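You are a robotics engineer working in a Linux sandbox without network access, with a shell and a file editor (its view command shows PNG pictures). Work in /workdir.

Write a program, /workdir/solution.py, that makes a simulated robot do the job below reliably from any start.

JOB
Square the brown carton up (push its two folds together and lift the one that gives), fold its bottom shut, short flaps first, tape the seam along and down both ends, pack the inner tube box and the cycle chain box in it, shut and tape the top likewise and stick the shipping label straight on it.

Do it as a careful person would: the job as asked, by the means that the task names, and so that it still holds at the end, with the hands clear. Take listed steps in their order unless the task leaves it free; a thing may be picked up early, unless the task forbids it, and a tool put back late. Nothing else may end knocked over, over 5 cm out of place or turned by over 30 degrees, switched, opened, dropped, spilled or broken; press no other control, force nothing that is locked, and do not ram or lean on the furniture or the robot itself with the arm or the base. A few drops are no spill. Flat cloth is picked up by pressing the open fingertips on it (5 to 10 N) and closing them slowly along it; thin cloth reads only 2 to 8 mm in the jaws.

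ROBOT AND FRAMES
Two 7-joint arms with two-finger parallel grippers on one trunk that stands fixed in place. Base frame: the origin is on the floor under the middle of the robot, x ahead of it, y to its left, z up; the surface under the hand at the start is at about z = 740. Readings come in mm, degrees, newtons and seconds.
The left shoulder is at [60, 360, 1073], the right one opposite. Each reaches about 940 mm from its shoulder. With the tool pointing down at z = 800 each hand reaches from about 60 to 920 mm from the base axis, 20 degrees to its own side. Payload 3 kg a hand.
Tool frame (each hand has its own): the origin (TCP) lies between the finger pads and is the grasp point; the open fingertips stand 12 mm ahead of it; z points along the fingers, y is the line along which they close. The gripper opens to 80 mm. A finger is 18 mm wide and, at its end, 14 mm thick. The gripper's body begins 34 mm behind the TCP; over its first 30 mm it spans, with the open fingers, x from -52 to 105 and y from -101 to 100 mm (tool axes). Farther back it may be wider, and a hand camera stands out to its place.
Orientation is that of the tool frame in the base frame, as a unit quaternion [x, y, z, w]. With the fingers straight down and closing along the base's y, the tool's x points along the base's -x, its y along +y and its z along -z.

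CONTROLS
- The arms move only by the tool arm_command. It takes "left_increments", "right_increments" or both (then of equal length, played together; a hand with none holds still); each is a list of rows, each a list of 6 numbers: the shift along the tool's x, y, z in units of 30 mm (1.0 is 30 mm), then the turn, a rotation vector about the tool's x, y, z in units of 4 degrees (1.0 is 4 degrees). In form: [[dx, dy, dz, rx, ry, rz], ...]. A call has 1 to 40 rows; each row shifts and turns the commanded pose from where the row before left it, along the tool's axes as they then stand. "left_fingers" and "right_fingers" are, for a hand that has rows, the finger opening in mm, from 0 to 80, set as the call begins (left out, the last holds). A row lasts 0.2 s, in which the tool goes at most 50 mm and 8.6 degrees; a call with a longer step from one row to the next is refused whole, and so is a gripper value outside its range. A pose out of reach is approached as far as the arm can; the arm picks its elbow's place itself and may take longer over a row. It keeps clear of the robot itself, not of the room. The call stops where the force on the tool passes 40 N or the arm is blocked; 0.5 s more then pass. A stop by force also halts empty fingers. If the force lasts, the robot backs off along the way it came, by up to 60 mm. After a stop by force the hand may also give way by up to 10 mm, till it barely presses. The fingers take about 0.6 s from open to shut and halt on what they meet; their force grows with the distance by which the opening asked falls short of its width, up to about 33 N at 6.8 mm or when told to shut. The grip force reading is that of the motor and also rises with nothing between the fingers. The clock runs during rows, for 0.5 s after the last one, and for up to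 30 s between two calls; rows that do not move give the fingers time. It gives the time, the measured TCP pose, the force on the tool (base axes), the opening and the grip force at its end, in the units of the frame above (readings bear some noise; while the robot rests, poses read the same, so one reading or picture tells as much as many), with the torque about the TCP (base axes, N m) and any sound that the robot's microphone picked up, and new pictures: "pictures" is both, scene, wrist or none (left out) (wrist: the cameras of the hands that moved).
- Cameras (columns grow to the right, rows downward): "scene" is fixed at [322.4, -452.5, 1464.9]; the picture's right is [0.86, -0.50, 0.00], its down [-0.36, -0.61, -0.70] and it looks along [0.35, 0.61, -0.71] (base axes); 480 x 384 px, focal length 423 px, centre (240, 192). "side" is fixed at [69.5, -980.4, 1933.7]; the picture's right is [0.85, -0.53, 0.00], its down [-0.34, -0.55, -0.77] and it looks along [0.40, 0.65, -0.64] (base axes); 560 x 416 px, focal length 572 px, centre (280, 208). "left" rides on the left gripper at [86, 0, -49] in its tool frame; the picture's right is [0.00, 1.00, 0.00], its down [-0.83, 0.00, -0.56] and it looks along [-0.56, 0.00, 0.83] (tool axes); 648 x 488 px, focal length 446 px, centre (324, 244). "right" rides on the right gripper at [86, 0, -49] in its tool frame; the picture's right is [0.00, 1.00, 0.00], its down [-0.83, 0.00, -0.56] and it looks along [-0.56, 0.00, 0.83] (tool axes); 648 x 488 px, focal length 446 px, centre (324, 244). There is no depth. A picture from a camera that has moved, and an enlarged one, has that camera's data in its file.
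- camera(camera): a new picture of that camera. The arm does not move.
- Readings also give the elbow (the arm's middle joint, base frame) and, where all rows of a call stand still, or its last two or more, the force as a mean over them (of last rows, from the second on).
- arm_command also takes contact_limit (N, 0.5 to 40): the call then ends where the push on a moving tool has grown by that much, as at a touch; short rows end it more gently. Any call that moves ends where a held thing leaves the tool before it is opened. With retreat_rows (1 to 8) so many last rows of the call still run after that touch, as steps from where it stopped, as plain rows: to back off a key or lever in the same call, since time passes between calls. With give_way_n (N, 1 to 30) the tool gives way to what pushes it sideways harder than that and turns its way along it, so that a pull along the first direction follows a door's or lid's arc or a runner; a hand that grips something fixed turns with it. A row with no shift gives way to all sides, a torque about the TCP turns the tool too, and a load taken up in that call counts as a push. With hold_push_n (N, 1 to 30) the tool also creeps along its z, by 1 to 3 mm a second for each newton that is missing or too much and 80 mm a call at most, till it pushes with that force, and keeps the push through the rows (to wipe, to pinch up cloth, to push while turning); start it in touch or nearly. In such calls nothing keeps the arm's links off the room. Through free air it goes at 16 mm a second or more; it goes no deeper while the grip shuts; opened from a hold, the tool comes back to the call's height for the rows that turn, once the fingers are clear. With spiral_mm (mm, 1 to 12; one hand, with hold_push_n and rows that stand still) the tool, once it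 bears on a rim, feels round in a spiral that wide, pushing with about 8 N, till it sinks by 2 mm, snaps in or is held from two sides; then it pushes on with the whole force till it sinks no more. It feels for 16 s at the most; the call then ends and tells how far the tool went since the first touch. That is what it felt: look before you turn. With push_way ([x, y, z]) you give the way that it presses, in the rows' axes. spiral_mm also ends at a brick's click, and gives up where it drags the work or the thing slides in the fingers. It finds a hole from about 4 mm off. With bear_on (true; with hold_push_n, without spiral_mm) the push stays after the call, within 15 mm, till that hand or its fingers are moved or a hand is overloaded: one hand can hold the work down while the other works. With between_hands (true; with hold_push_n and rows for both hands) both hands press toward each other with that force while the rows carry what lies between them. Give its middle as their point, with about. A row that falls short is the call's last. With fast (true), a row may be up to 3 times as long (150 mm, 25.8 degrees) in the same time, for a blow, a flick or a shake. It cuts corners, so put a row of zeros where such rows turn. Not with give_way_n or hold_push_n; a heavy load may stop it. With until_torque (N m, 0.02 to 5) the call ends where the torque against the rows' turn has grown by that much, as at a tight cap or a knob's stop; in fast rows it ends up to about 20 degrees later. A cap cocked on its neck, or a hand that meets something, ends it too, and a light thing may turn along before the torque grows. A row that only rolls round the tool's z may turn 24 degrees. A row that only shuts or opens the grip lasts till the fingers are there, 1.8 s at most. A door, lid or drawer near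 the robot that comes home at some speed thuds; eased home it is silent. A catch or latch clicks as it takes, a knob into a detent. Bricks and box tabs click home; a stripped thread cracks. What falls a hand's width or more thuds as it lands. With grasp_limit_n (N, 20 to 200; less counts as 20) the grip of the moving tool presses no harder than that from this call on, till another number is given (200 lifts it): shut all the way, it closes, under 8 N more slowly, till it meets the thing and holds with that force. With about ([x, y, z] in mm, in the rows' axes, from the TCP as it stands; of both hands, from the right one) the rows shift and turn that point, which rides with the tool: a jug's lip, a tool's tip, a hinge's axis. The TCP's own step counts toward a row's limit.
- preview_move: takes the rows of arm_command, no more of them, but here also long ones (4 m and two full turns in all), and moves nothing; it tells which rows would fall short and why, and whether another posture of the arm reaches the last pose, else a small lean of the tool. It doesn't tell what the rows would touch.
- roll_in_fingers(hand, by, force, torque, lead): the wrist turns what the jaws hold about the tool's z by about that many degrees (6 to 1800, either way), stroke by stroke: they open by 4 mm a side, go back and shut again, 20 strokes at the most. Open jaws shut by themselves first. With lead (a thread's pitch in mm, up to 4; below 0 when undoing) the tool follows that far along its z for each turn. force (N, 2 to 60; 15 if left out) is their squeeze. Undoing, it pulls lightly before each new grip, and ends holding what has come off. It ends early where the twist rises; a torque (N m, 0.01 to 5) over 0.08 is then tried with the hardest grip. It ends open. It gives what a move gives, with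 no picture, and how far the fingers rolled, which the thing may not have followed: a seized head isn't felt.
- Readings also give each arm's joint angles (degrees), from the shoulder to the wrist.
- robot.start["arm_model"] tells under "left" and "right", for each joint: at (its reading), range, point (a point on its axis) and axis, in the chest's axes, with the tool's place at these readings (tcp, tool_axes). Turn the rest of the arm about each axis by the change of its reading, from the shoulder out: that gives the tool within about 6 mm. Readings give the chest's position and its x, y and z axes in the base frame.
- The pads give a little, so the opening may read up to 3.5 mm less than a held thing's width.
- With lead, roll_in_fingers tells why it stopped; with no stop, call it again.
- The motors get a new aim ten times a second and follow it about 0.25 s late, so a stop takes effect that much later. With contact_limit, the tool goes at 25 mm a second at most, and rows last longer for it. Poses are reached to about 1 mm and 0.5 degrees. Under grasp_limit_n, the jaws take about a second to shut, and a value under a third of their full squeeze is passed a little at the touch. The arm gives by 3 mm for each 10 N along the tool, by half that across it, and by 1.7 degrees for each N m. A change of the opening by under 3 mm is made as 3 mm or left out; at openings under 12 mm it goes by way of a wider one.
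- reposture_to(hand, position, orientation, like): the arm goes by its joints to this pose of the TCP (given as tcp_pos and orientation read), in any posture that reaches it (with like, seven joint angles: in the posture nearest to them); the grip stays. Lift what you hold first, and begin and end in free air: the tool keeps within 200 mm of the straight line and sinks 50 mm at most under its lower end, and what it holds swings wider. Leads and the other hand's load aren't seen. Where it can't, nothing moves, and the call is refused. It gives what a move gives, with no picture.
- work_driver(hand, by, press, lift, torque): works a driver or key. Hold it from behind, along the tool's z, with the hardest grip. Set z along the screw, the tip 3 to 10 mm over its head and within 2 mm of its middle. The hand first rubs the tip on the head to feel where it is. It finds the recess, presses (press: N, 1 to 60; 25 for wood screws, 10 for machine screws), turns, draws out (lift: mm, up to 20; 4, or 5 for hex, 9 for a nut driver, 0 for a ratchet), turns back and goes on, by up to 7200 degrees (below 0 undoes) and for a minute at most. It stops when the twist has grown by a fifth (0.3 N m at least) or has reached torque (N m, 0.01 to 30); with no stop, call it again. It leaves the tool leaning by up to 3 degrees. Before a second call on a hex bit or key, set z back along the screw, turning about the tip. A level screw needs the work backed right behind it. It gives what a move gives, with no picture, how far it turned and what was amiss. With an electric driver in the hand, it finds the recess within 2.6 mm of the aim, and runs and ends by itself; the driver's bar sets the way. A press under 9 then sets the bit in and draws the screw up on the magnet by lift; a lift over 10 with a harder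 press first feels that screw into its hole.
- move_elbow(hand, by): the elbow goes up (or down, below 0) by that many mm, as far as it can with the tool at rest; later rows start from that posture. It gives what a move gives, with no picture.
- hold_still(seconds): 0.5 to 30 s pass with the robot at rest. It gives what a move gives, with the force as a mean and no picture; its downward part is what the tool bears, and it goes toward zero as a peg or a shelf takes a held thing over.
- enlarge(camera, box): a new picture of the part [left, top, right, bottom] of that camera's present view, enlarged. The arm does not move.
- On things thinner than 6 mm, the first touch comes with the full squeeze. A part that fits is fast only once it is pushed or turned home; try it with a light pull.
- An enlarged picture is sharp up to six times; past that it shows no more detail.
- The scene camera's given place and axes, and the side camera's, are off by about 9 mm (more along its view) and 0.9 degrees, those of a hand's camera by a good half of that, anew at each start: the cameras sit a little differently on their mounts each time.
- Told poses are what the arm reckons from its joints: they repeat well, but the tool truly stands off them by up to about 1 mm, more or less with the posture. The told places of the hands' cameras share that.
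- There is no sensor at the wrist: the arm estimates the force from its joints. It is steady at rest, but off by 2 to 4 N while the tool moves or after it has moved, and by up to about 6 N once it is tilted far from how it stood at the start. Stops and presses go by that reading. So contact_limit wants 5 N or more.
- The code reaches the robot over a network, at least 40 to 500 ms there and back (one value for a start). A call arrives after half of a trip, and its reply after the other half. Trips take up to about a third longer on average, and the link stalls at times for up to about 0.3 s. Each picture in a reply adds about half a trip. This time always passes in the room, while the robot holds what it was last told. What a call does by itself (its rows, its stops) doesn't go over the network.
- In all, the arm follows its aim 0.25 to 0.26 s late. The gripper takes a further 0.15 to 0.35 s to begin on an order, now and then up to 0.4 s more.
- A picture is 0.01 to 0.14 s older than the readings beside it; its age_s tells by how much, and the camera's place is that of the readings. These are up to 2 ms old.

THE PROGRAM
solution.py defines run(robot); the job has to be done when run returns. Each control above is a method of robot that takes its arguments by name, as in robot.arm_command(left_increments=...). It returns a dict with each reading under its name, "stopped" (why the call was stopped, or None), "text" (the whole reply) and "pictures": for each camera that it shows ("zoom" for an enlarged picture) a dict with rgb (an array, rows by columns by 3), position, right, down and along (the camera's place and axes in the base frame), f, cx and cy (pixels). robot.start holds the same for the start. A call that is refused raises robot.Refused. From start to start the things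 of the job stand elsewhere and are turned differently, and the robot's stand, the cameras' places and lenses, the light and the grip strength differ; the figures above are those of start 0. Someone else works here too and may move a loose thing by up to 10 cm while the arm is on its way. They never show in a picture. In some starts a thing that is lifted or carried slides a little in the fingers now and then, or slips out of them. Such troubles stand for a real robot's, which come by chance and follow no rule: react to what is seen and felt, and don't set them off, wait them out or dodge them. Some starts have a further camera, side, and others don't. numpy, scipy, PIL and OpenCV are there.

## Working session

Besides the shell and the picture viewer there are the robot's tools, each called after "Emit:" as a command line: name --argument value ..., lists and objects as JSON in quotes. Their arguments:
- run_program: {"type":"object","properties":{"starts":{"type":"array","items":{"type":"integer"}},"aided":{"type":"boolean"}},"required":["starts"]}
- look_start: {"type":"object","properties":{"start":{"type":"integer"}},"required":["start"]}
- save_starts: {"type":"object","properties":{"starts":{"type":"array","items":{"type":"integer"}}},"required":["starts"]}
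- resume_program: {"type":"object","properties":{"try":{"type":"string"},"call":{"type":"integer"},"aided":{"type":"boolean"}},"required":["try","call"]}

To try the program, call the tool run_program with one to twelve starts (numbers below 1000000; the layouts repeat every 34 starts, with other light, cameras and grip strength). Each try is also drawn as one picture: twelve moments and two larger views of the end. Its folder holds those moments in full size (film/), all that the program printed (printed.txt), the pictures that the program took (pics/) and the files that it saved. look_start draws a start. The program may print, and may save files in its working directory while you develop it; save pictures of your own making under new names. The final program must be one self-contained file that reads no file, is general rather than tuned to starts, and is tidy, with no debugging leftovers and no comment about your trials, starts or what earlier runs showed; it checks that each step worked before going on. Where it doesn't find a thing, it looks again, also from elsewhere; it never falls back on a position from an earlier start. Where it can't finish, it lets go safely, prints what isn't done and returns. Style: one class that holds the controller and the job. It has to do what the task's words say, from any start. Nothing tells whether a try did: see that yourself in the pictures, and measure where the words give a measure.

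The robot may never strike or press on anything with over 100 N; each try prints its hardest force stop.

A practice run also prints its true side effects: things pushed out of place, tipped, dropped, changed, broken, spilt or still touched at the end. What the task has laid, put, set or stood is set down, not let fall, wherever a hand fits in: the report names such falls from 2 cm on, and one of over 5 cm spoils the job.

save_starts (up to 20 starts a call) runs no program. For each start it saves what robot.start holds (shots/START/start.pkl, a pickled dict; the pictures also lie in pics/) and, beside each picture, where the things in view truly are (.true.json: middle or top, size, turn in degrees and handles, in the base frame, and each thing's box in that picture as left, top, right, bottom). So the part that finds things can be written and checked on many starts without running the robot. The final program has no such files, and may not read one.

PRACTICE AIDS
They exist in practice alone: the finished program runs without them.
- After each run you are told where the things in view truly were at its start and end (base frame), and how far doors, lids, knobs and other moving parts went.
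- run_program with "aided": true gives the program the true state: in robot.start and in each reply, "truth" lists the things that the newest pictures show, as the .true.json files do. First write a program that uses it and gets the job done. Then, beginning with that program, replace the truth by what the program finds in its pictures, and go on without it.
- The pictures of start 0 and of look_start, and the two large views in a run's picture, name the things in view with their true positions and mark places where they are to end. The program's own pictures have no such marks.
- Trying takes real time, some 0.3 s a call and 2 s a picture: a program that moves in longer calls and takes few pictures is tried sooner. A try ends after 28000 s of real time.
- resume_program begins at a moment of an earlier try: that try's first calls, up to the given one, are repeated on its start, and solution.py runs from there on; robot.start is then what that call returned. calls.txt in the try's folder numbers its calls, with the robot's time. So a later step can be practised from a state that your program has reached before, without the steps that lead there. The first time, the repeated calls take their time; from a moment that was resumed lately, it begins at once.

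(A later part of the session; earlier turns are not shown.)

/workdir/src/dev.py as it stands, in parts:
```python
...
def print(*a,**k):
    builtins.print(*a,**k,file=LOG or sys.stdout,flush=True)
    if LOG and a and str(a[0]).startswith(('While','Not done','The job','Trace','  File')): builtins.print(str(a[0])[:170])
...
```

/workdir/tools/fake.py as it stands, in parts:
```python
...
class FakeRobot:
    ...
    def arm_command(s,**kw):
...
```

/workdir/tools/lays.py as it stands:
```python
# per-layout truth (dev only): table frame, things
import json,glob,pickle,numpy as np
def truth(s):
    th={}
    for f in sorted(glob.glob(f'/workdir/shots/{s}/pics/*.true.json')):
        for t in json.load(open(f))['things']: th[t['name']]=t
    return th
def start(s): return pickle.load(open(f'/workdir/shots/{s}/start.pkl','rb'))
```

View /tmp/s1.png

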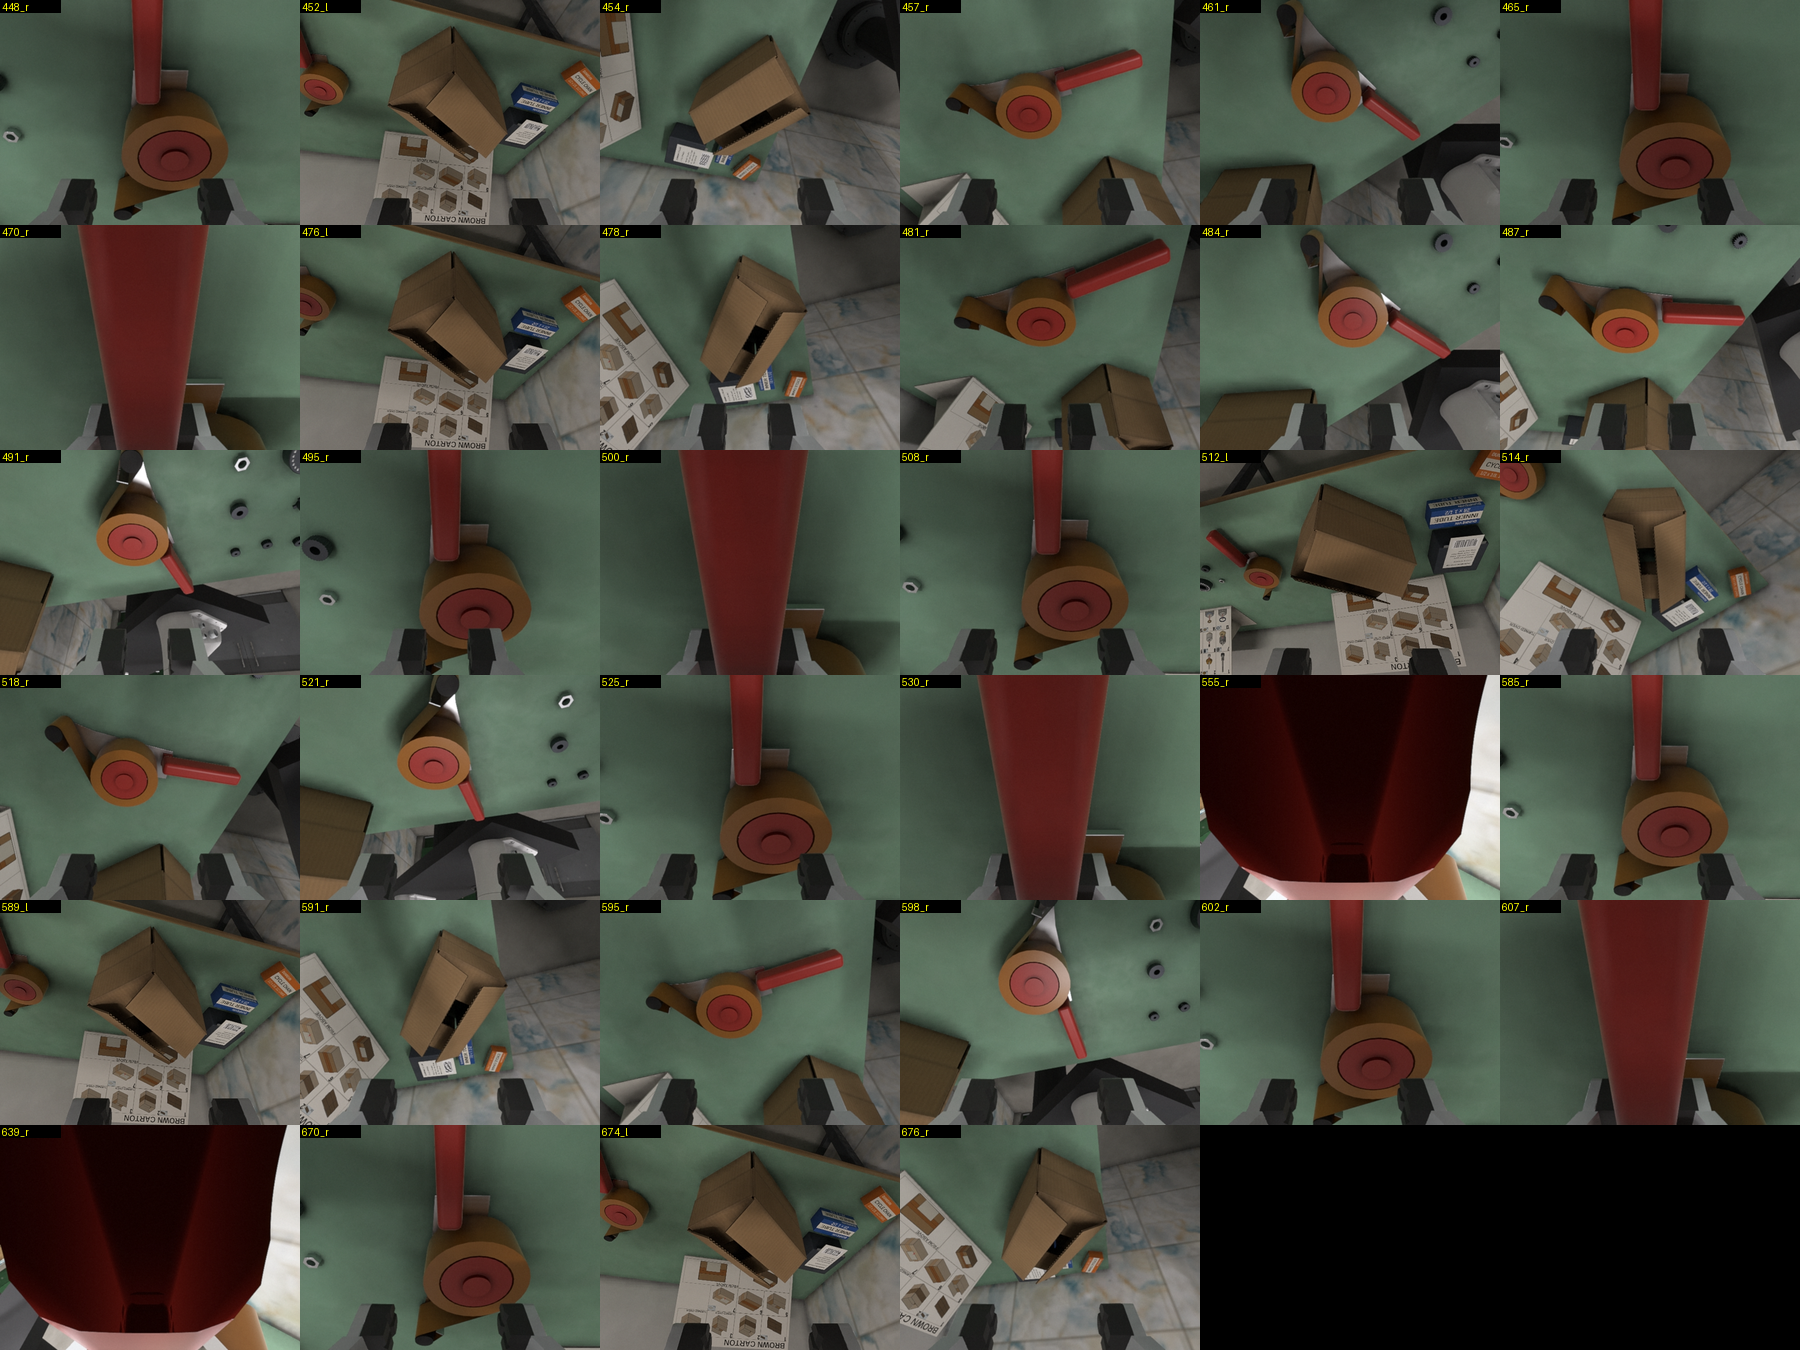

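View /tmp/s2.png

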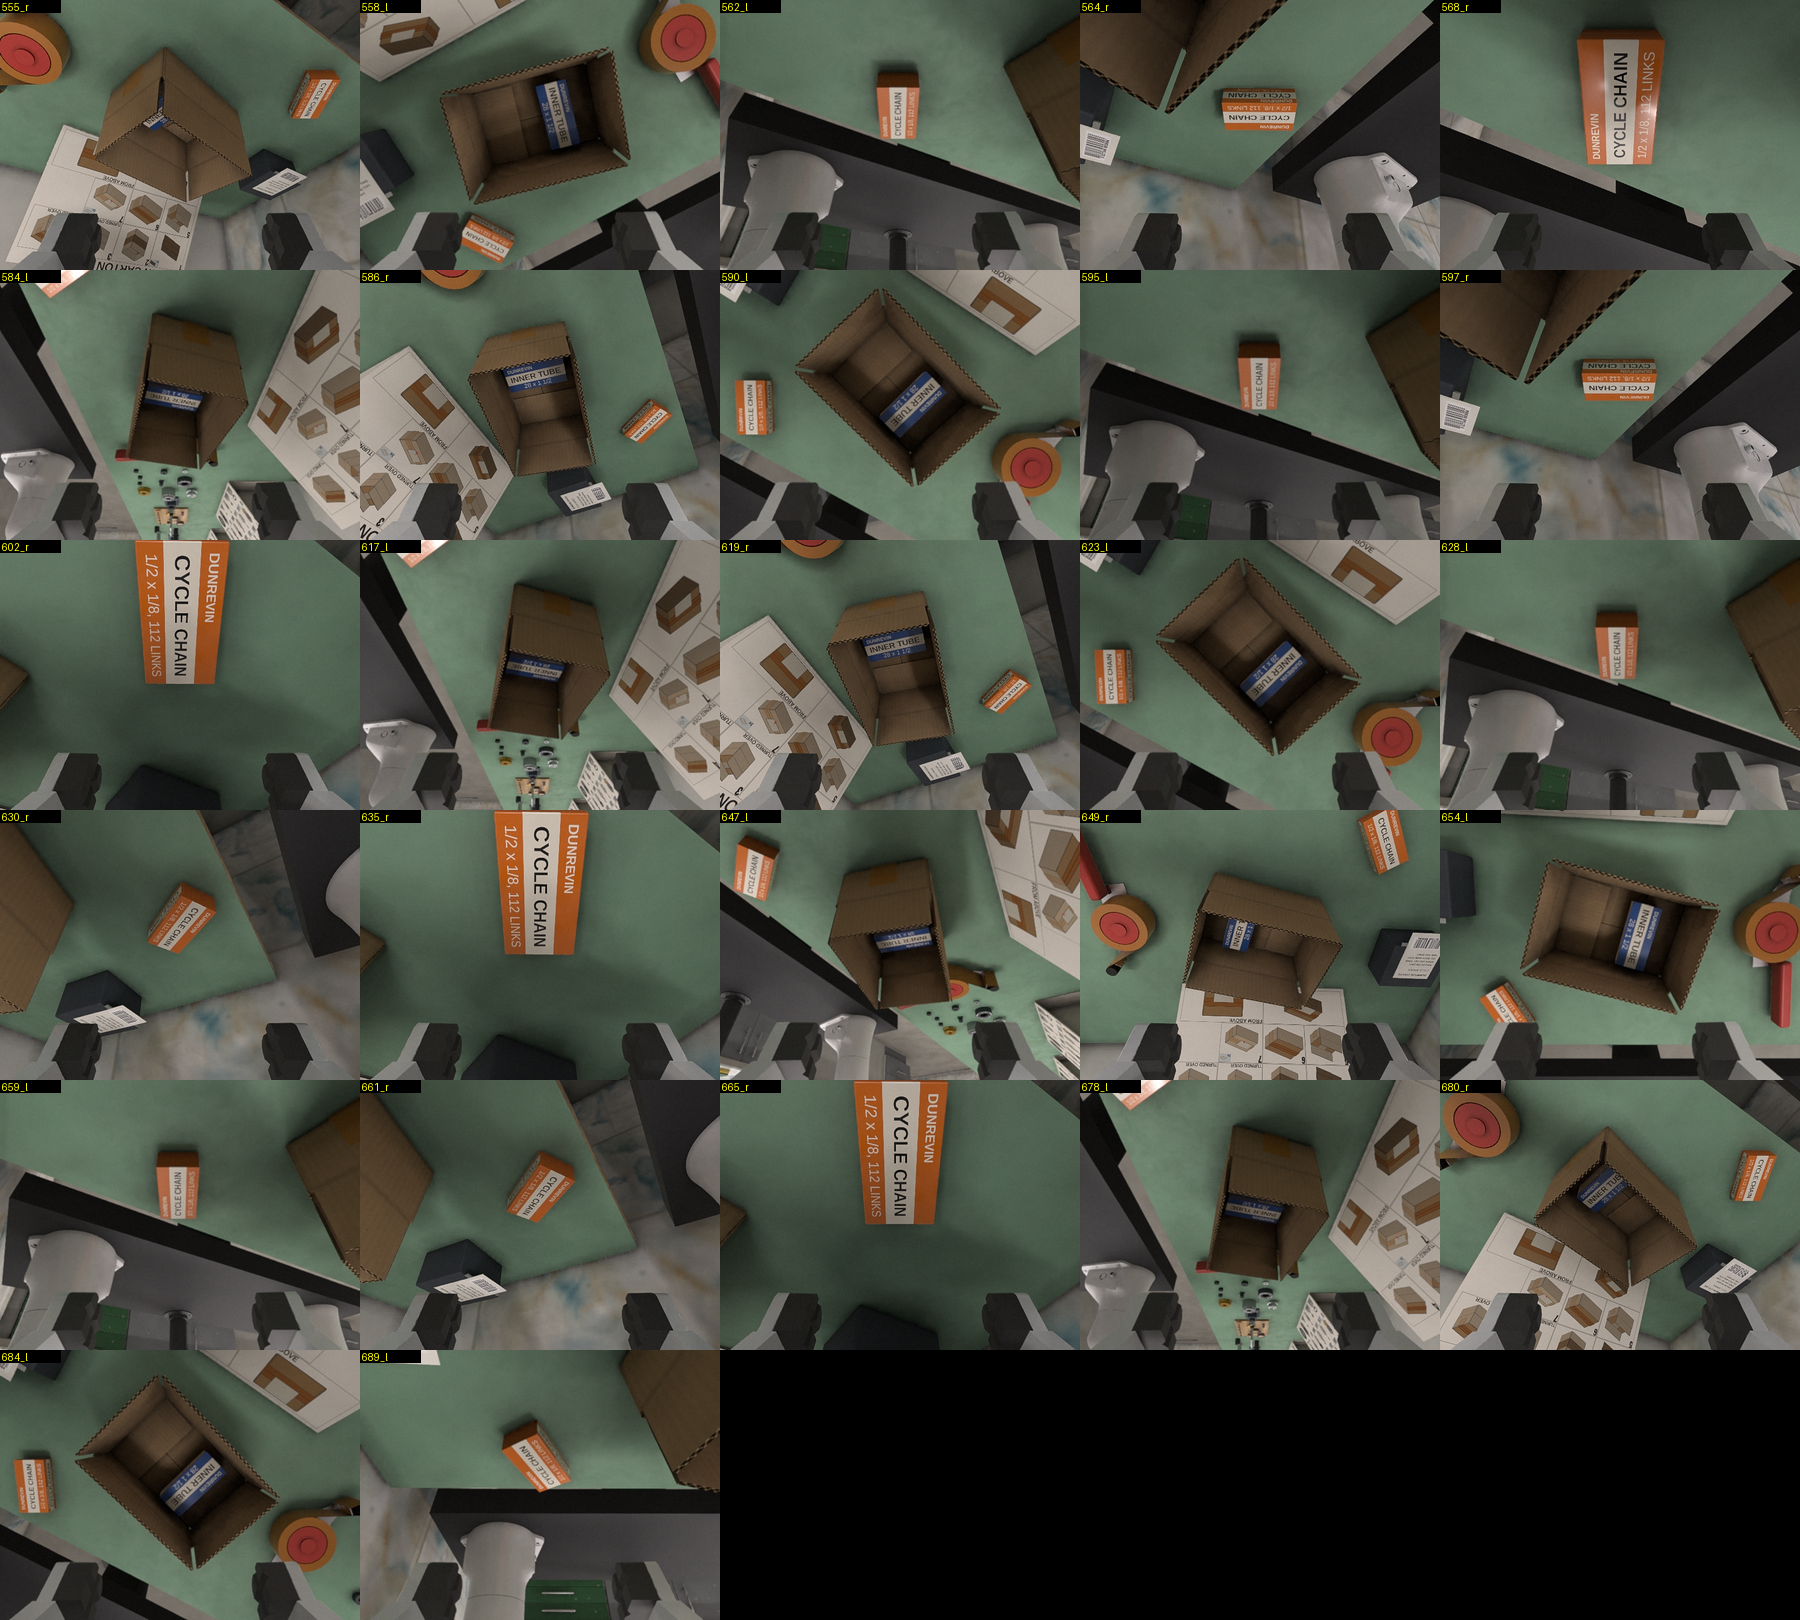

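```bash
cd /workdir && cat > /tmp/col.py <<'E'
import sys,glob,json,os,numpy as np,cv2
from PIL import Image
sys.path.insert(0,'/tmp')
import importlib.util
sp=importlib.util.spec_from_file_location('f','/tmp/final_b.py'); f=importlib.util.module_from_spec(sp); sp.loader.exec_module(f)
for run in sorted(glob.glob('runs/115_start*')+glob.glob('runs/105_start*')):
  for hand in ('left','right'):
    fs=sorted(glob.glob(f'{run}/pics/*_{hand}.png'))
    fs=[x for x in fs if not os.path.basename(x).startswith('000')]
    fs=fs[::max(1,len(fs)//8)]
    out=[];o2=[]
    for x in fs:
        rgb=cv2.GaussianBlur(np.array(Image.open(x).convert('RGB')).astype(np.float32),(0,0),0.8)[::3,::3]+4
        t=np.log(rgb[...,::2]/rgb[...,1:2])
        g=(t<-0.09).all(-1)&(rgb[...,1]>40)
        g2=(t.sum(-1)<-0.25)&(t.max(-1)<0.05)&(rgb[...,1]>40)
        out.append((g.mean(),*(np.median(t[g],0) if g.any() else (0,0))))
        o2.append((g2.mean(),*(np.median(t[g2],0) if g2.any() else (0,0))))
    print(run[5:],hand,np.round(np.median(out,0),2),np.round(np.median(o2,0),2))
E
python3 /tmp/col.py; ls runs/115_start2064/pics | grep png | tr '\n' ' ' | cut -c900-2200
cat > solution.py <<'E'
import numpy as np
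from scipy.spatial.transform import Rotation
def run(robot):
    s=robot.start
    for k in ("right_tcp_pos","right_orientation","right_joint angles","right_elbow","left_tcp_pos","left_joint angles","left_elbow"): print(k,s[k])
    R=Rotation.from_quat(s["right_orientation"]).as_matrix()
    up=[[*(R.T@np.array([0,0,20.])/30),0,0,0]]*11
    print(robot.preview_move(right_increments=up)["text"])
    for i in range(11):
        r=robot.arm_command(right_increments=up[:1])
        print(i,r["right_tcp_pos"],r["right_joint angles"],r["right_elbow"], r["text"][:300] if "out of reach" in r["text"] else "")
E
```

```text
105_start1021 left [ 0.44 -0.23 -0.15] [ 0.44 -0.23 -0.15]
105_start1021 right [ 0.41 -0.22 -0.17] [ 0.41 -0.22 -0.17]
105_start1024 left [ 0.4  -0.23 -0.19] [ 0.41 -0.23 -0.19]
105_start1024 right [ 0.34 -0.19 -0.21] [ 0.34 -0.19 -0.21]
105_start1026 left [ 0.12 -0.32 -0.1 ] [ 0.42 -0.32 -0.08]
105_start1026 right [ 0.37 -0.25 -0.14] [ 0.37 -0.25 -0.14]
105_start1029 left [ 0.35 -0.23 -0.17] [ 0.35 -0.23 -0.17]
105_start1029 right [ 0.36 -0.25 -0.17] [ 0.36 -0.25 -0.17]
105_start1031 left [ 0.36 -0.2  -0.21] [ 0.36 -0.2  -0.21]
105_start1031 right [ 0.36 -0.2  -0.21] [ 0.36 -0.2  -0.21]
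105_start1032 left [ 0.32 -0.34 -0.11] [ 0.34 -0.34 -0.11]
105_start1032 right [ 0.42 -0.28 -0.17] [ 0.43 -0.28 -0.17]
105_start1037 left [ 0.4  -0.22 -0.19] [ 0.4  -0.22 -0.19]
105_start1037 right [ 0.38 -0.21 -0.19] [ 0.38 -0.21 -0.19]
105_start1040 left [ 0.35 -0.25 -0.16] [ 0.35 -0.25 -0.16]
105_start1040 right [ 0.31 -0.19 -0.24] [ 0.32 -0.19 -0.24]
105_start1046 left [ 0.37 -0.16 -0.2 ] [ 0.38 -0.16 -0.2 ]
105_start1046 right [ 0.17 -0.19 -0.21] [ 0.18 -0.19 -0.21]
105_start1049 left [ 0.37 -0.27 -0.21] [ 0.37 -0.27 -0.21]
105_start1049 right [ 0.28 -0.2  -0.24] [ 0.28 -0.2  -0.24]
115_start2040 left [ 0.37 -0.21 -0.19] [ 0.38 -0.21 -0.19]
115_start2040 right [ 0.38 -0.2  -0.18] [ 0.38 -0.2  -0.18]
115_start2047 left [ 0.37 -0.17 -0.19] [ 0.37 -0.17 -0.19]
115_start2047 right [ 0.36 -0.22 -0.14] [ 0.36 -0.22 -0.14]
115_start2050 left [ 0.37 -0.21 -0.22] [ 0.38 -0.21 -0.22]
115_start2050 right [ 0.34 -0.21 -0.21] [ 0.35 -0.21 -0.21]
115_start2054 left [ 0.39 -0.23 -0.19] [ 0.39 -0.23 -0.19]
115_start2054 right [ 0.42 -0.23 -0.2 ] [ 0.43 -0.23 -0.2 ]
115_start2055 left [0. 0. 0.] [ 0.29  0.03 -0.35]
115_start2055 right [ 0.22 -0.18 -0.23] [ 0.23 -0.18 -0.23]
115_start2057 left [ 0.35 -0.22 -0.16] [ 0.35 -0.22 -0.16]
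115_start2057 right [ 0.41 -0.17 -0.19] [ 0.41 -0.17 -0.19]
115_start2059 left [ 0.37 -0.2  -0.2 ] [ 0.37 -0.2  -0.2 ]
115_start2059 right [ 0.36 -0.17 -0.21] [ 0.36 -0.17 -0.21]
115_start2063 left [ 0.34 -0.19 -0.25] [ 0.35 -0.19 -0.25]
115_start2063 right [ 0.34 -0.19 -0.24] [ 0.34 -0.19 -0.24]
115_start2064 left [ 0.32 -0.19 -0.2 ] [ 0.32 -0.19 -0.2 ]
115_start2064 right [ 0.56 -0.2  -0.17] [ 0.56 -0.2  -0.17]
115_start2067 left [ 0.32 -0.17 -0.18] [ 0.33 -0.17 -0.18]
115_start2067 right [ 0.32 -0.15 -0.18] [ 0.32 -0.15 -0.18]
115_start2070 left [ 0.41 -0.17 -0.18] [ 0.41 -0.17 -0.18]
115_start2070 right [ 0.39 -0.18 -0.18] [ 0.39 -0.18 -0.18]
115_start2073 left [ 0.41 -0.16 -0.22] [ 0.41 -0.16 -0.22]
115_start2073 right [ 0.28 -0.18 -0.2 ] [ 0.28 -0.18 -0.2 ]
 373_right.png 376_right.png 379_right.png 383_right.png 388_right.png 417_right.png 448_right.png 452_left.png 454_right.png 457_right.png 461_right.png 465_right.png 470_right.png 476_left.png 478_right.png 481_right.png 484_right.png 487_right.png 491_right.png 495_right.png 500_right.png 508_right.png 512_left.png 514_right.png 518_right.png 521_right.png 525_right.png 530_right.png 555_right.png 585_right.png 589_left.png 591_right.png 595_right.png 598_right.png 602_right.png 607_right.png 639_right.png 670_right.png 674_left.png 676_right.png 
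```

Emit:
resume_program --try "115_start2070" --call 618

```text
start 2070: the program ran to its end; ended at 1469 s after 12 calls; force stops 0; side effects: spares chain is still touched; picture: runs/116_start2070/film.png
truly, at the start (base frame, mm): inner tube box middle [439.0, 306.0, 764.0], turned -70.0 degrees; brown carton inside top [374.0, 70.0, 818.0], turned -17.0 degrees; cycle chain box middle [299.0, 311.0, 756.0], turned 38.0 degrees; shipping label middle [539.0, 393.0, 815.0], turned -92.0 degrees; brown carton back wall middle [529.0, 64.0, 751.0], turned to 178.0 degrees (shut 90.0, open 0.0); brown carton back bottom flap middle [504.0, -17.0, 751.0], turned to 0.0 degrees (shut 90.0, open 0.0); brown carton right bottom flap middle [539.0, -23.0, 744.0], turned to -0.0 degrees (shut 90.0, open 0.0); brown carton back top flap middle [553.0, 144.0, 751.0], turned to 0.0 degrees (shut 90.0, open 0.0); brown carton front bottom flap middle [361.0, 27.0, 742.0], turned to 0.0 degrees (shut 90.0, open 0.0); brown carton left wall middle [352.0, 118.0, 748.0], turned to 2.0 degrees (shut 90.0, open 0.0); brown carton left bottom flap middle [328.0, 41.0, 748.0], turned to 0.0 degrees (shut 90.0, open 0.0); brown carton front top flap middle [410.0, 188.0, 742.0], turned to 0.0 degrees (shut 90.0, open 0.0); brown carton left top flap middle [375.0, 194.0, 748.0], turned to 0.0 degrees (shut 90.0, open 0.0); label feeder middle [565.0, 392.0, 777.0], turned -92.0 degrees; carton leaflet middle [783.0, 69.0, 873.0], turned -93.0 degrees; red tape gun middle [452.0, -233.0, 769.0], turned 5.0 degrees
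truly, at the end (base frame, mm): brown carton middle [564.0, 36.0, 787.0], turned -105.0 degrees; inner tube box middle [479.0, 25.0, 771.0], turned 164.0 degrees; brown carton inside top [490.0, 56.0, 748.0], turned -105.0 degrees; cycle chain box middle [325.0, 281.0, 917.0], turned 30.0 degrees; shipping label middle [539.0, 393.0, 815.0], turned -92.0 degrees; brown carton left top flap middle [520.0, 167.0, 867.0], turned to 0.0 degrees (shut 90.0, open 0.0); brown carton back top flap middle [417.0, 83.0, 871.0], turned to 0.1 degrees (shut 90.0, open 0.0); label feeder middle [565.0, 392.0, 777.0], turned -92.0 degrees; brown carton left wall middle [520.0, 167.0, 787.0], turned to 92.3 degrees (shut 90.0, open 0.0); brown carton back wall middle [417.0, 83.0, 787.0], turned to 87.7 degrees (shut 90.0, open 0.0); brown carton left bottom flap middle [508.0, 131.0, 746.0], turned to 89.9 degrees (shut 90.0, open 0.0); brown carton back bottom flap middle [454.0, 73.0, 742.0], turned to 90.1 degrees (shut 90.0, open 0.0); brown carton front top flap middle [564.0, 36.0, 871.0], turned to 0.7 degrees (shut 90.0, open 0.0); brown carton front bottom flap middle [527.0, 46.0, 742.0], turned to 90.2 degrees (shut 90.0, open 0.0); brown carton right top flap middle [462.0, -48.0, 867.0], turned to 0.1 degrees (shut 90.0, open 0.0); brown carton right bottom flap middle [473.0, -12.0, 746.0], turned to 89.9 degrees (shut 90.0, open 0.0)
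truly, parts that move: brown carton back wall turns from 90 (shut) to 0 (open) degrees: 178 at the start, 45 to 178 on the way, 87.7 at the end; brown carton back bottom flap turns from 90 (shut) to 0 (open) degrees: 0 at the start, -2 to 90.3 on the way, 90.1 at the end; brown carton right bottom flap turns from 90 (shut) to 0 (open) degrees: -0 at the start, -0 to 116.4 on the way, 89.9 at the end; brown carton back top flap turns from 90 (shut) to 0 (open) degrees: 0 at the start, -6.9 to 3 on the way, 0.1 at the end; brown carton front bottom flap turns from 90 (shut) to 0 (open) degrees: 0 at the start, 0 to 90.3 on the way, 90.2 at the end; brown carton left wall turns from 90 (shut) to 0 (open) degrees: 2 at the start, 2 to 135 on the way, 92.3 at the end; brown carton left bottom flap turns from 90 (shut) to 0 (open) degrees: 0 at the start, 0 to 115.9 on the way, 89.9 at the end; brown carton front top flap turns from 90 (shut) to 0 (open) degrees: 0 at the start, -0.6 to 9.3 on the way, 0.7 at the end
right_tcp_pos [341.9, 290.3, 767.5]
right_orientation [-0.26, 0.966, 0.0, 0.002]
right_joint angles [31.3, 66.4, 47.4, 82.0, -54.6, 56.0, 62.7]
right_elbow [295.0, -146.1, 1149.0]
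left_tcp_pos [452.2, 353.8, 991.7]
left_joint angles [-4.5, -13.2, 2.4, 143.7, 8.5, 63.1, -157.0]
left_elbow [68.8, 357.0, 1399.1]
right hand would fall short: row 8, 9, 10, 11 (row 8: the arm would meet the other arm; short by 8.0 mm and 0.0 degrees; no clear posture reaches the last pose from here; it does with the tool turned by [-13.0, -8.0, 0.0] degrees about the base axes)
0 [342.3, 290.5, 787.5] [30.6, 64.2, 48.3, 83.0, -53.5, 57.1, 62.5] [294.2, -149.8, 1161.0] 
1 [342.5, 290.3, 807.6] [30.0, 62.2, 49.2, 83.8, -52.3, 58.3, 62.1] [292.9, -154.0, 1173.1] 
2 [342.2, 289.9, 826.9] [29.3, 60.3, 50.1, 84.5, -51.0, 59.4, 61.7] [291.1, -156.9, 1184.1] 
3 [342.1, 290.6, 847.9] [28.2, 59.1, 52.2, 84.7, -50.9, 61.4, 61.7] [291.0, -161.9, 1191.9] 
4 [342.8, 290.4, 868.0] [27.7, 57.3, 53.1, 84.9, -49.5, 62.8, 61.2] [289.0, -166.0, 1202.0] 
5 [342.8, 290.3, 887.8] [27.2, 55.6, 54.0, 85.0, -48.2, 64.2, 60.6] [286.0, -169.0, 1210.8] 
6 [343.1, 290.1, 906.8] [26.9, 54.0, 54.8, 84.8, -46.9, 65.7, 60.0] [282.9, -172.1, 1219.9] 
7 [342.6, 290.6, 927.9] [101.9, 47.8, -47.5, 84.9, 37.2, 63.7, 17.0] [64.2, -82.1, 1244.0] 
8 [342.4, 290.6, 927.7] [101.9, 47.8, -47.5, 85.0, 37.2, 63.7, 17.0] [64.2, -82.1, 1244.0] clock: 1467.0
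left_tcp_pos: [452.2, 353.8, 991.7]
left_orientation: [0.958, 0.256, -0.127, 0.035]
left_contact_force: [1.3, -0.6, -0.9]
left_ft_torque: [0.1, 0.2, 0.09]
left_opening: 62.2
left_finger_force: 0.1
left_joint angles: [-4.4, -13.2, 2.4, 143.7, 8.5, 63.1, -157.0]
left_elbow: [69.0, 357.0,
9 [342.4, 290.6, 927.7] [101.9, 47.8, -47.5, 85.0, 37.2, 63.7, 17.0] [64.2, -82.1, 1244.0] clock: 1468.0
left_tcp_pos: [452.3, 353.8, 991.7]
left_orientation: [0.958, 0.256, -0.127, 0.035]
left_contact_force: [1.4, -0.7, -0.9]
left_ft_torque: [0.1, 0.21, 0.09]
left_opening: 62.2
left_finger_force: 0.1
left_joint angles: [-4.4, -13.2, 2.4, 143.7, 8.5, 63.1, -157.0]
left_elbow: [69.0, 357.0
10 [342.4, 290.6, 927.7] [101.9, 47.8, -47.5, 85.0, 37.2, 63.7, 17.0] [64.2, -82.1, 1244.0] clock: 1469.0
left_tcp_pos: [452.3, 353.8, 991.7]
left_orientation: [0.958, 0.256, -0.127, 0.035]
left_contact_force: [1.4, -0.6, -1.0]
left_ft_torque: [0.1, 0.2, 0.08]
left_opening: 62.2
left_finger_force: 0.0
left_joint angles: [-4.4, -13.2, 2.4, 143.7, 8.5, 63.1, -157.0]
left_elbow: [69.0, 357.0,
```

```bash
cd /workdir && cp /tmp/final_b.py solution.py && cat tools/ed.py && sed -n 1,70p tools/fake.py && python3 - <<'E'
import numpy as np,cv2
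from PIL import Image
for n in ('388','417','530','555','639'):
    rgb=cv2.GaussianBlur(np.array(Image.open(f'runs/115_start2064/pics/{n}_right.png').convert('RGB')).astype(np.float32),(0,0),0.8)+4
    t=np.log(rgb[...,::2]/rgb[...,1:2])
    print(n); print(np.round(rgb[240,20::50]).astype(int).tolist()); print(np.round(t[240,20::50],2).tolist())
E
```

```text
def sub(p,*pairs):
    p='/workdir/src/'+p; s=open(p).read()
    for a,b in zip(pairs[::2],pairs[1::2]):
        assert s.count(a)==1,(p,a,s.count(a)); s=s.replace(a,b)
    open(p,'w').write(s)
def cut(p,a,b,new=''):
    p='/workdir/src/'+p; s=open(p).read(); i=s.index(a); j=s.index(b,i) if b else len(s); open(p,'w').write(s[:i]+new+s[j:])
# kinematics-only robot: fake.py layouts...  (runs the planning of the whole job with perfect outcomes)
import sys,glob,os,io,contextlib
os.environ['OMP_NUM_THREADS']=os.environ['OPENBLAS_NUM_THREADS']='1'
sys.path.insert(0,'/workdir/tools')
import lays
exec(''.join(open(f).read() for f in sorted(glob.glob('/workdir/src/[0-9]*.py')))+open('/workdir/src/dev.py').read())
class FakeRobot:
    class Refused(Exception): pass
    def __init__(s,n): s.start=lays.start(n); s.now={k:v for k,v in s.start.items() if k!='pictures'}; s.now['text']=''; s.k=CartonPacker(s); s.n=0
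    def set(s,h,q):
        T=s.k.forward(h,q)[0][0]; s.now=dict(s.now,**{h+'_tcp_pos':T[:3,3],h+'_orientation':Rotation.from_matrix(T[:3,:3]).as_quat(),h+'_joint angles':q[0]}); s.k.reading=s.now
    def arm_command(s,**kw):
        s.n+=1
        for h in HANDS:
            if h+'_increments' in kw:
                T=s.k.tool(h); q=s.k.joints(h)[None]
                for r in np.array(kw[h+'_increments']):
                    D=shift(r[:3]*30); D[:3,:3]=Rotation.from_rotvec(r[3:]*4,degrees=True).as_matrix(); T=T@D
                    if r.any(): q,e=s.k.solve(h,T,q,2); assert e[0]<3,'fell short'
                s.set(h,s.k.solve(h,T,q,4)[0]); s.now[h+'_opening']=max(3,kw.get(h+'_fingers',s.now[h+'_opening']))
        return s.now
    def reposture_to(s,hand,like,**k): s.n+=1; s.set(hand,np.array([like])); return s.now
    def hold_still(s,**k): return s.now
    def camera(s,**k): return s.now
class Fake(Dev):
    def snap(s,hand): s.robot.n+=2; return hand
    def survey(s): s.look(s.bench,490,4)
    def follow_others(s,v): pass
    def in_place(s,*a): return True
    def push(s,*a): return np.eye(4)
    def save(s,t): pass
    def handle_angle(s):
        s.k_h=getattr(s,"k_h",0)+1; return DROOP*(s.tool("right")[2,3]>800)
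    def inspect_tape(s):
        top=s.at['carton']@shift((s.rim()+6)*Z); s.tape_laid=False; s.taped=True
        for end in (top,top@spin(Z,180)):
            h=s.look_at_end(end); c=carried(inverse(end)@s.tool(h),vec(86,0,-49))
            if c[1]>-160: s.log+=' [noend]'
            elif norm(c+90*Y)<300: s.log+=' [near]'
    def see_twist(s,h): s.log+='' if len(s.look(carried(s.tool(h)@inverse(s.label_grip),60*Z),380,1))>1 else ' [notwist]'
    def press_label(s): CartonPacker.press_label(s)
    def holds(s,h): return s.asked[h]==0 and (s.inplay or len(s.load[h])>0)
    inplay=False
    def play(s,sc):
        s.inplay=True; Dev.play(s,sc); s.inplay=False; pass
    def find(s,name,views,near,*a):
        s.mark(name,near); s.log+='' if len(views)>1 or a[0]==70 else ' [1view]'; return True
    def search(s,v,m,near,*a): return near@shift(37*Y*(a[0]==70)),1
    def seen_inside(s,name): return s.packed==name and CartonPacker.seen_inside(s,name)
    packed=None
    def work(s,what,thing,*a):
        r=CartonPacker.work(s,what,thing,*a)
        if what[:4]=='pack': s.packed=thing
        if what[:4]=='drag': s.log+=' DRAG'
        return r
    def fit(s,v,m,c,pose): return pose,(),1
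    def find_carton(s,views,*a):
        P=s.at['carton']
        if s.attitude=='standing' and abs(wrap(heading(P)-40))>90: P=P@spin(Z,180)
        s.expect(P); s.log+='' if len(views)>1 else ' [1view]'
        if s.tab(P) not in s.log[-70:]: s.log+=' '+s.tab(P)
        return 1
    def next_step(s): return CartonPacker.next_step(s)
    def tab(s,P): return '(%.0f,%.0f|%.0f)'%(*(inverse(s.table)@P)[:2,3],heading(P))
    def prepare(s,what,*a,**k):
        f=io.StringIO()
        try:
            with contextlib.redirect_stdout(f): i=Dev.prepare(s,what,*a,**k)
        except RuntimeError:
            if what[:5] in('hold ','carry'): s.log+=' no-'+what[:5]; raise
388
[[78, 95, 80], [73, 90, 75], [68, 82, 69], [61, 73, 62], [105, 48, 43], [103, 38, 33], [104, 38, 34], [101, 38, 34], [74, 79, 65], [75, 91, 77], [87, 107, 89], [99, 122, 102], [108, 130, 110]]
[[-0.1899999976158142, -0.17000000178813934], [-0.20000000298023224, -0.18000000715255737], [-0.18000000715255737, -0.17000000178813934], [-0.18000000715255737, -0.17000000178813934], [0.7900000214576721, -0.10000000149011612], [1.0, -0.12999999523162842], [1.0199999809265137, -0.09000000357627869], [0.9800000190734863, -0.10000000149011612], [-0.05999999865889549, -0.1899999976158142], [-0.20000000298023224, -0.17000000178813934], [-0.20000000298023224, -0.1899999976158142], [-0.20000000298023224, -0.18000000715255737], [-0.1899999976158142, -0.17000000178813934]]
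417
[[29, 6, 6], [33, 7, 6], [39, 8, 8], [48, 10, 8], [61, 14, 10], [27, 6, 6], [28, 6, 7], [27, 6, 6], [61, 14, 10], [48, 9, 7], [38, 9, 6], [35, 11, 7], [222, 221, 216]]
[[1.590000033378601, -0.05000000074505806], [1.600000023841858, -0.07000000029802322], [1.6200000047683716, 0.029999999329447746], [1.5499999523162842, -0.25], [1.4500000476837158, -0.33000001311302185], [1.4800000190734863, -0.05000000074505806], [1.6100000143051147, 0.1899999976158142], [1.559999942779541, -0.0], [1.4800000190734863, -0.3100000023841858], [1.6699999570846558, -0.25999999046325684], [1.4800000190734863, -0.3199999928474426], [1.159999966621399, -0.3799999952316284], [0.009999999776482582, -0.019999999552965164]]
530
[[69, 83, 70], [66, 79, 67], [60, 72, 61], [54, 64, 54], [92, 42, 37], [93, 33, 30], [93, 32, 29], [91, 33, 30], [59, 70, 59], [67, 82, 68], [78, 96, 80], [90, 112, 93], [97, 118, 99]]
[[-0.1899999976158142, -0.17000000178813934], [-0.1899999976158142, -0.17000000178813934], [-0.1899999976158142, -0.18000000715255737], [-0.17000000178813934, -0.1599999964237213], [0.7799999713897705, -0.11999999731779099], [1.0199999809265137, -0.10999999940395355], [1.059999942779541, -0.10000000149011612], [1.0099999904632568, -0.10000000149011612], [-0.17000000178813934, -0.18000000715255737], [-0.20999999344348907, -0.1899999976158142], [-0.20999999344348907, -0.18000000715255737], [-0.20999999344348907, -0.18000000715255737], [-0.1899999976158142, -0.17000000178813934]]
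555
[[29, 5, 5], [34, 8, 8], [39, 9, 6], [47, 10, 8], [61, 13, 10], [28, 6, 6], [27, 5, 5], [27, 6, 5], [61, 14, 10], [48, 11, 9], [38, 7, 7], [33, 8, 5], [223, 220, 216]]
[[1.659999966621399, -0.18000000715255737], [1.4199999570846558, -0.07999999821186066], [1.4800000190734863, -0.38999998569488525], [1.5700000524520874, -0.23999999463558197], [1.5099999904632568, -0.3400000035762787], [1.5399999618530273, 0.0], [1.600000023841858, -0.14000000059604645], [1.5, -0.20999999344348907], [1.4900000095367432, -0.2800000011920929], [1.4800000190734863, -0.23000000417232513], [1.6699999570846558, -0.05999999865889549], [1.3899999856948853, -0.41999998688697815], [0.009999999776482582, -0.019999999552965164]]
639
[[28, 7, 6], [33, 8, 7], [37, 7, 5], [46, 9, 8], [59, 14, 10], [26, 6, 5], [27, 6, 5], [26, 6, 5], [58, 12, 9], [46, 9, 8], [38, 9, 8], [32, 9, 6], [216, 214, 210]]
[[1.440000057220459, -0.07999999821186066], [1.4199999570846558, -0.10999999940395355], [1.6100000143051147, -0.3199999928474426], [1.6200000047683716, -0.12999999523162842], [1.440000057220459, -0.28999999165534973], [1.5299999713897705, -0.15000000596046448], [1.559999942779541, -0.11999999731779099], [1.440000057220459, -0.25999999046325684], [1.600000023841858, -0.28999999165534973], [1.600000023841858, -0.1599999964237213], [1.399999976158142, -0.12999999523162842], [1.3300000429153442, -0.41999998688697815], [0.009999999776482582, -0.019999999552965164]]
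```

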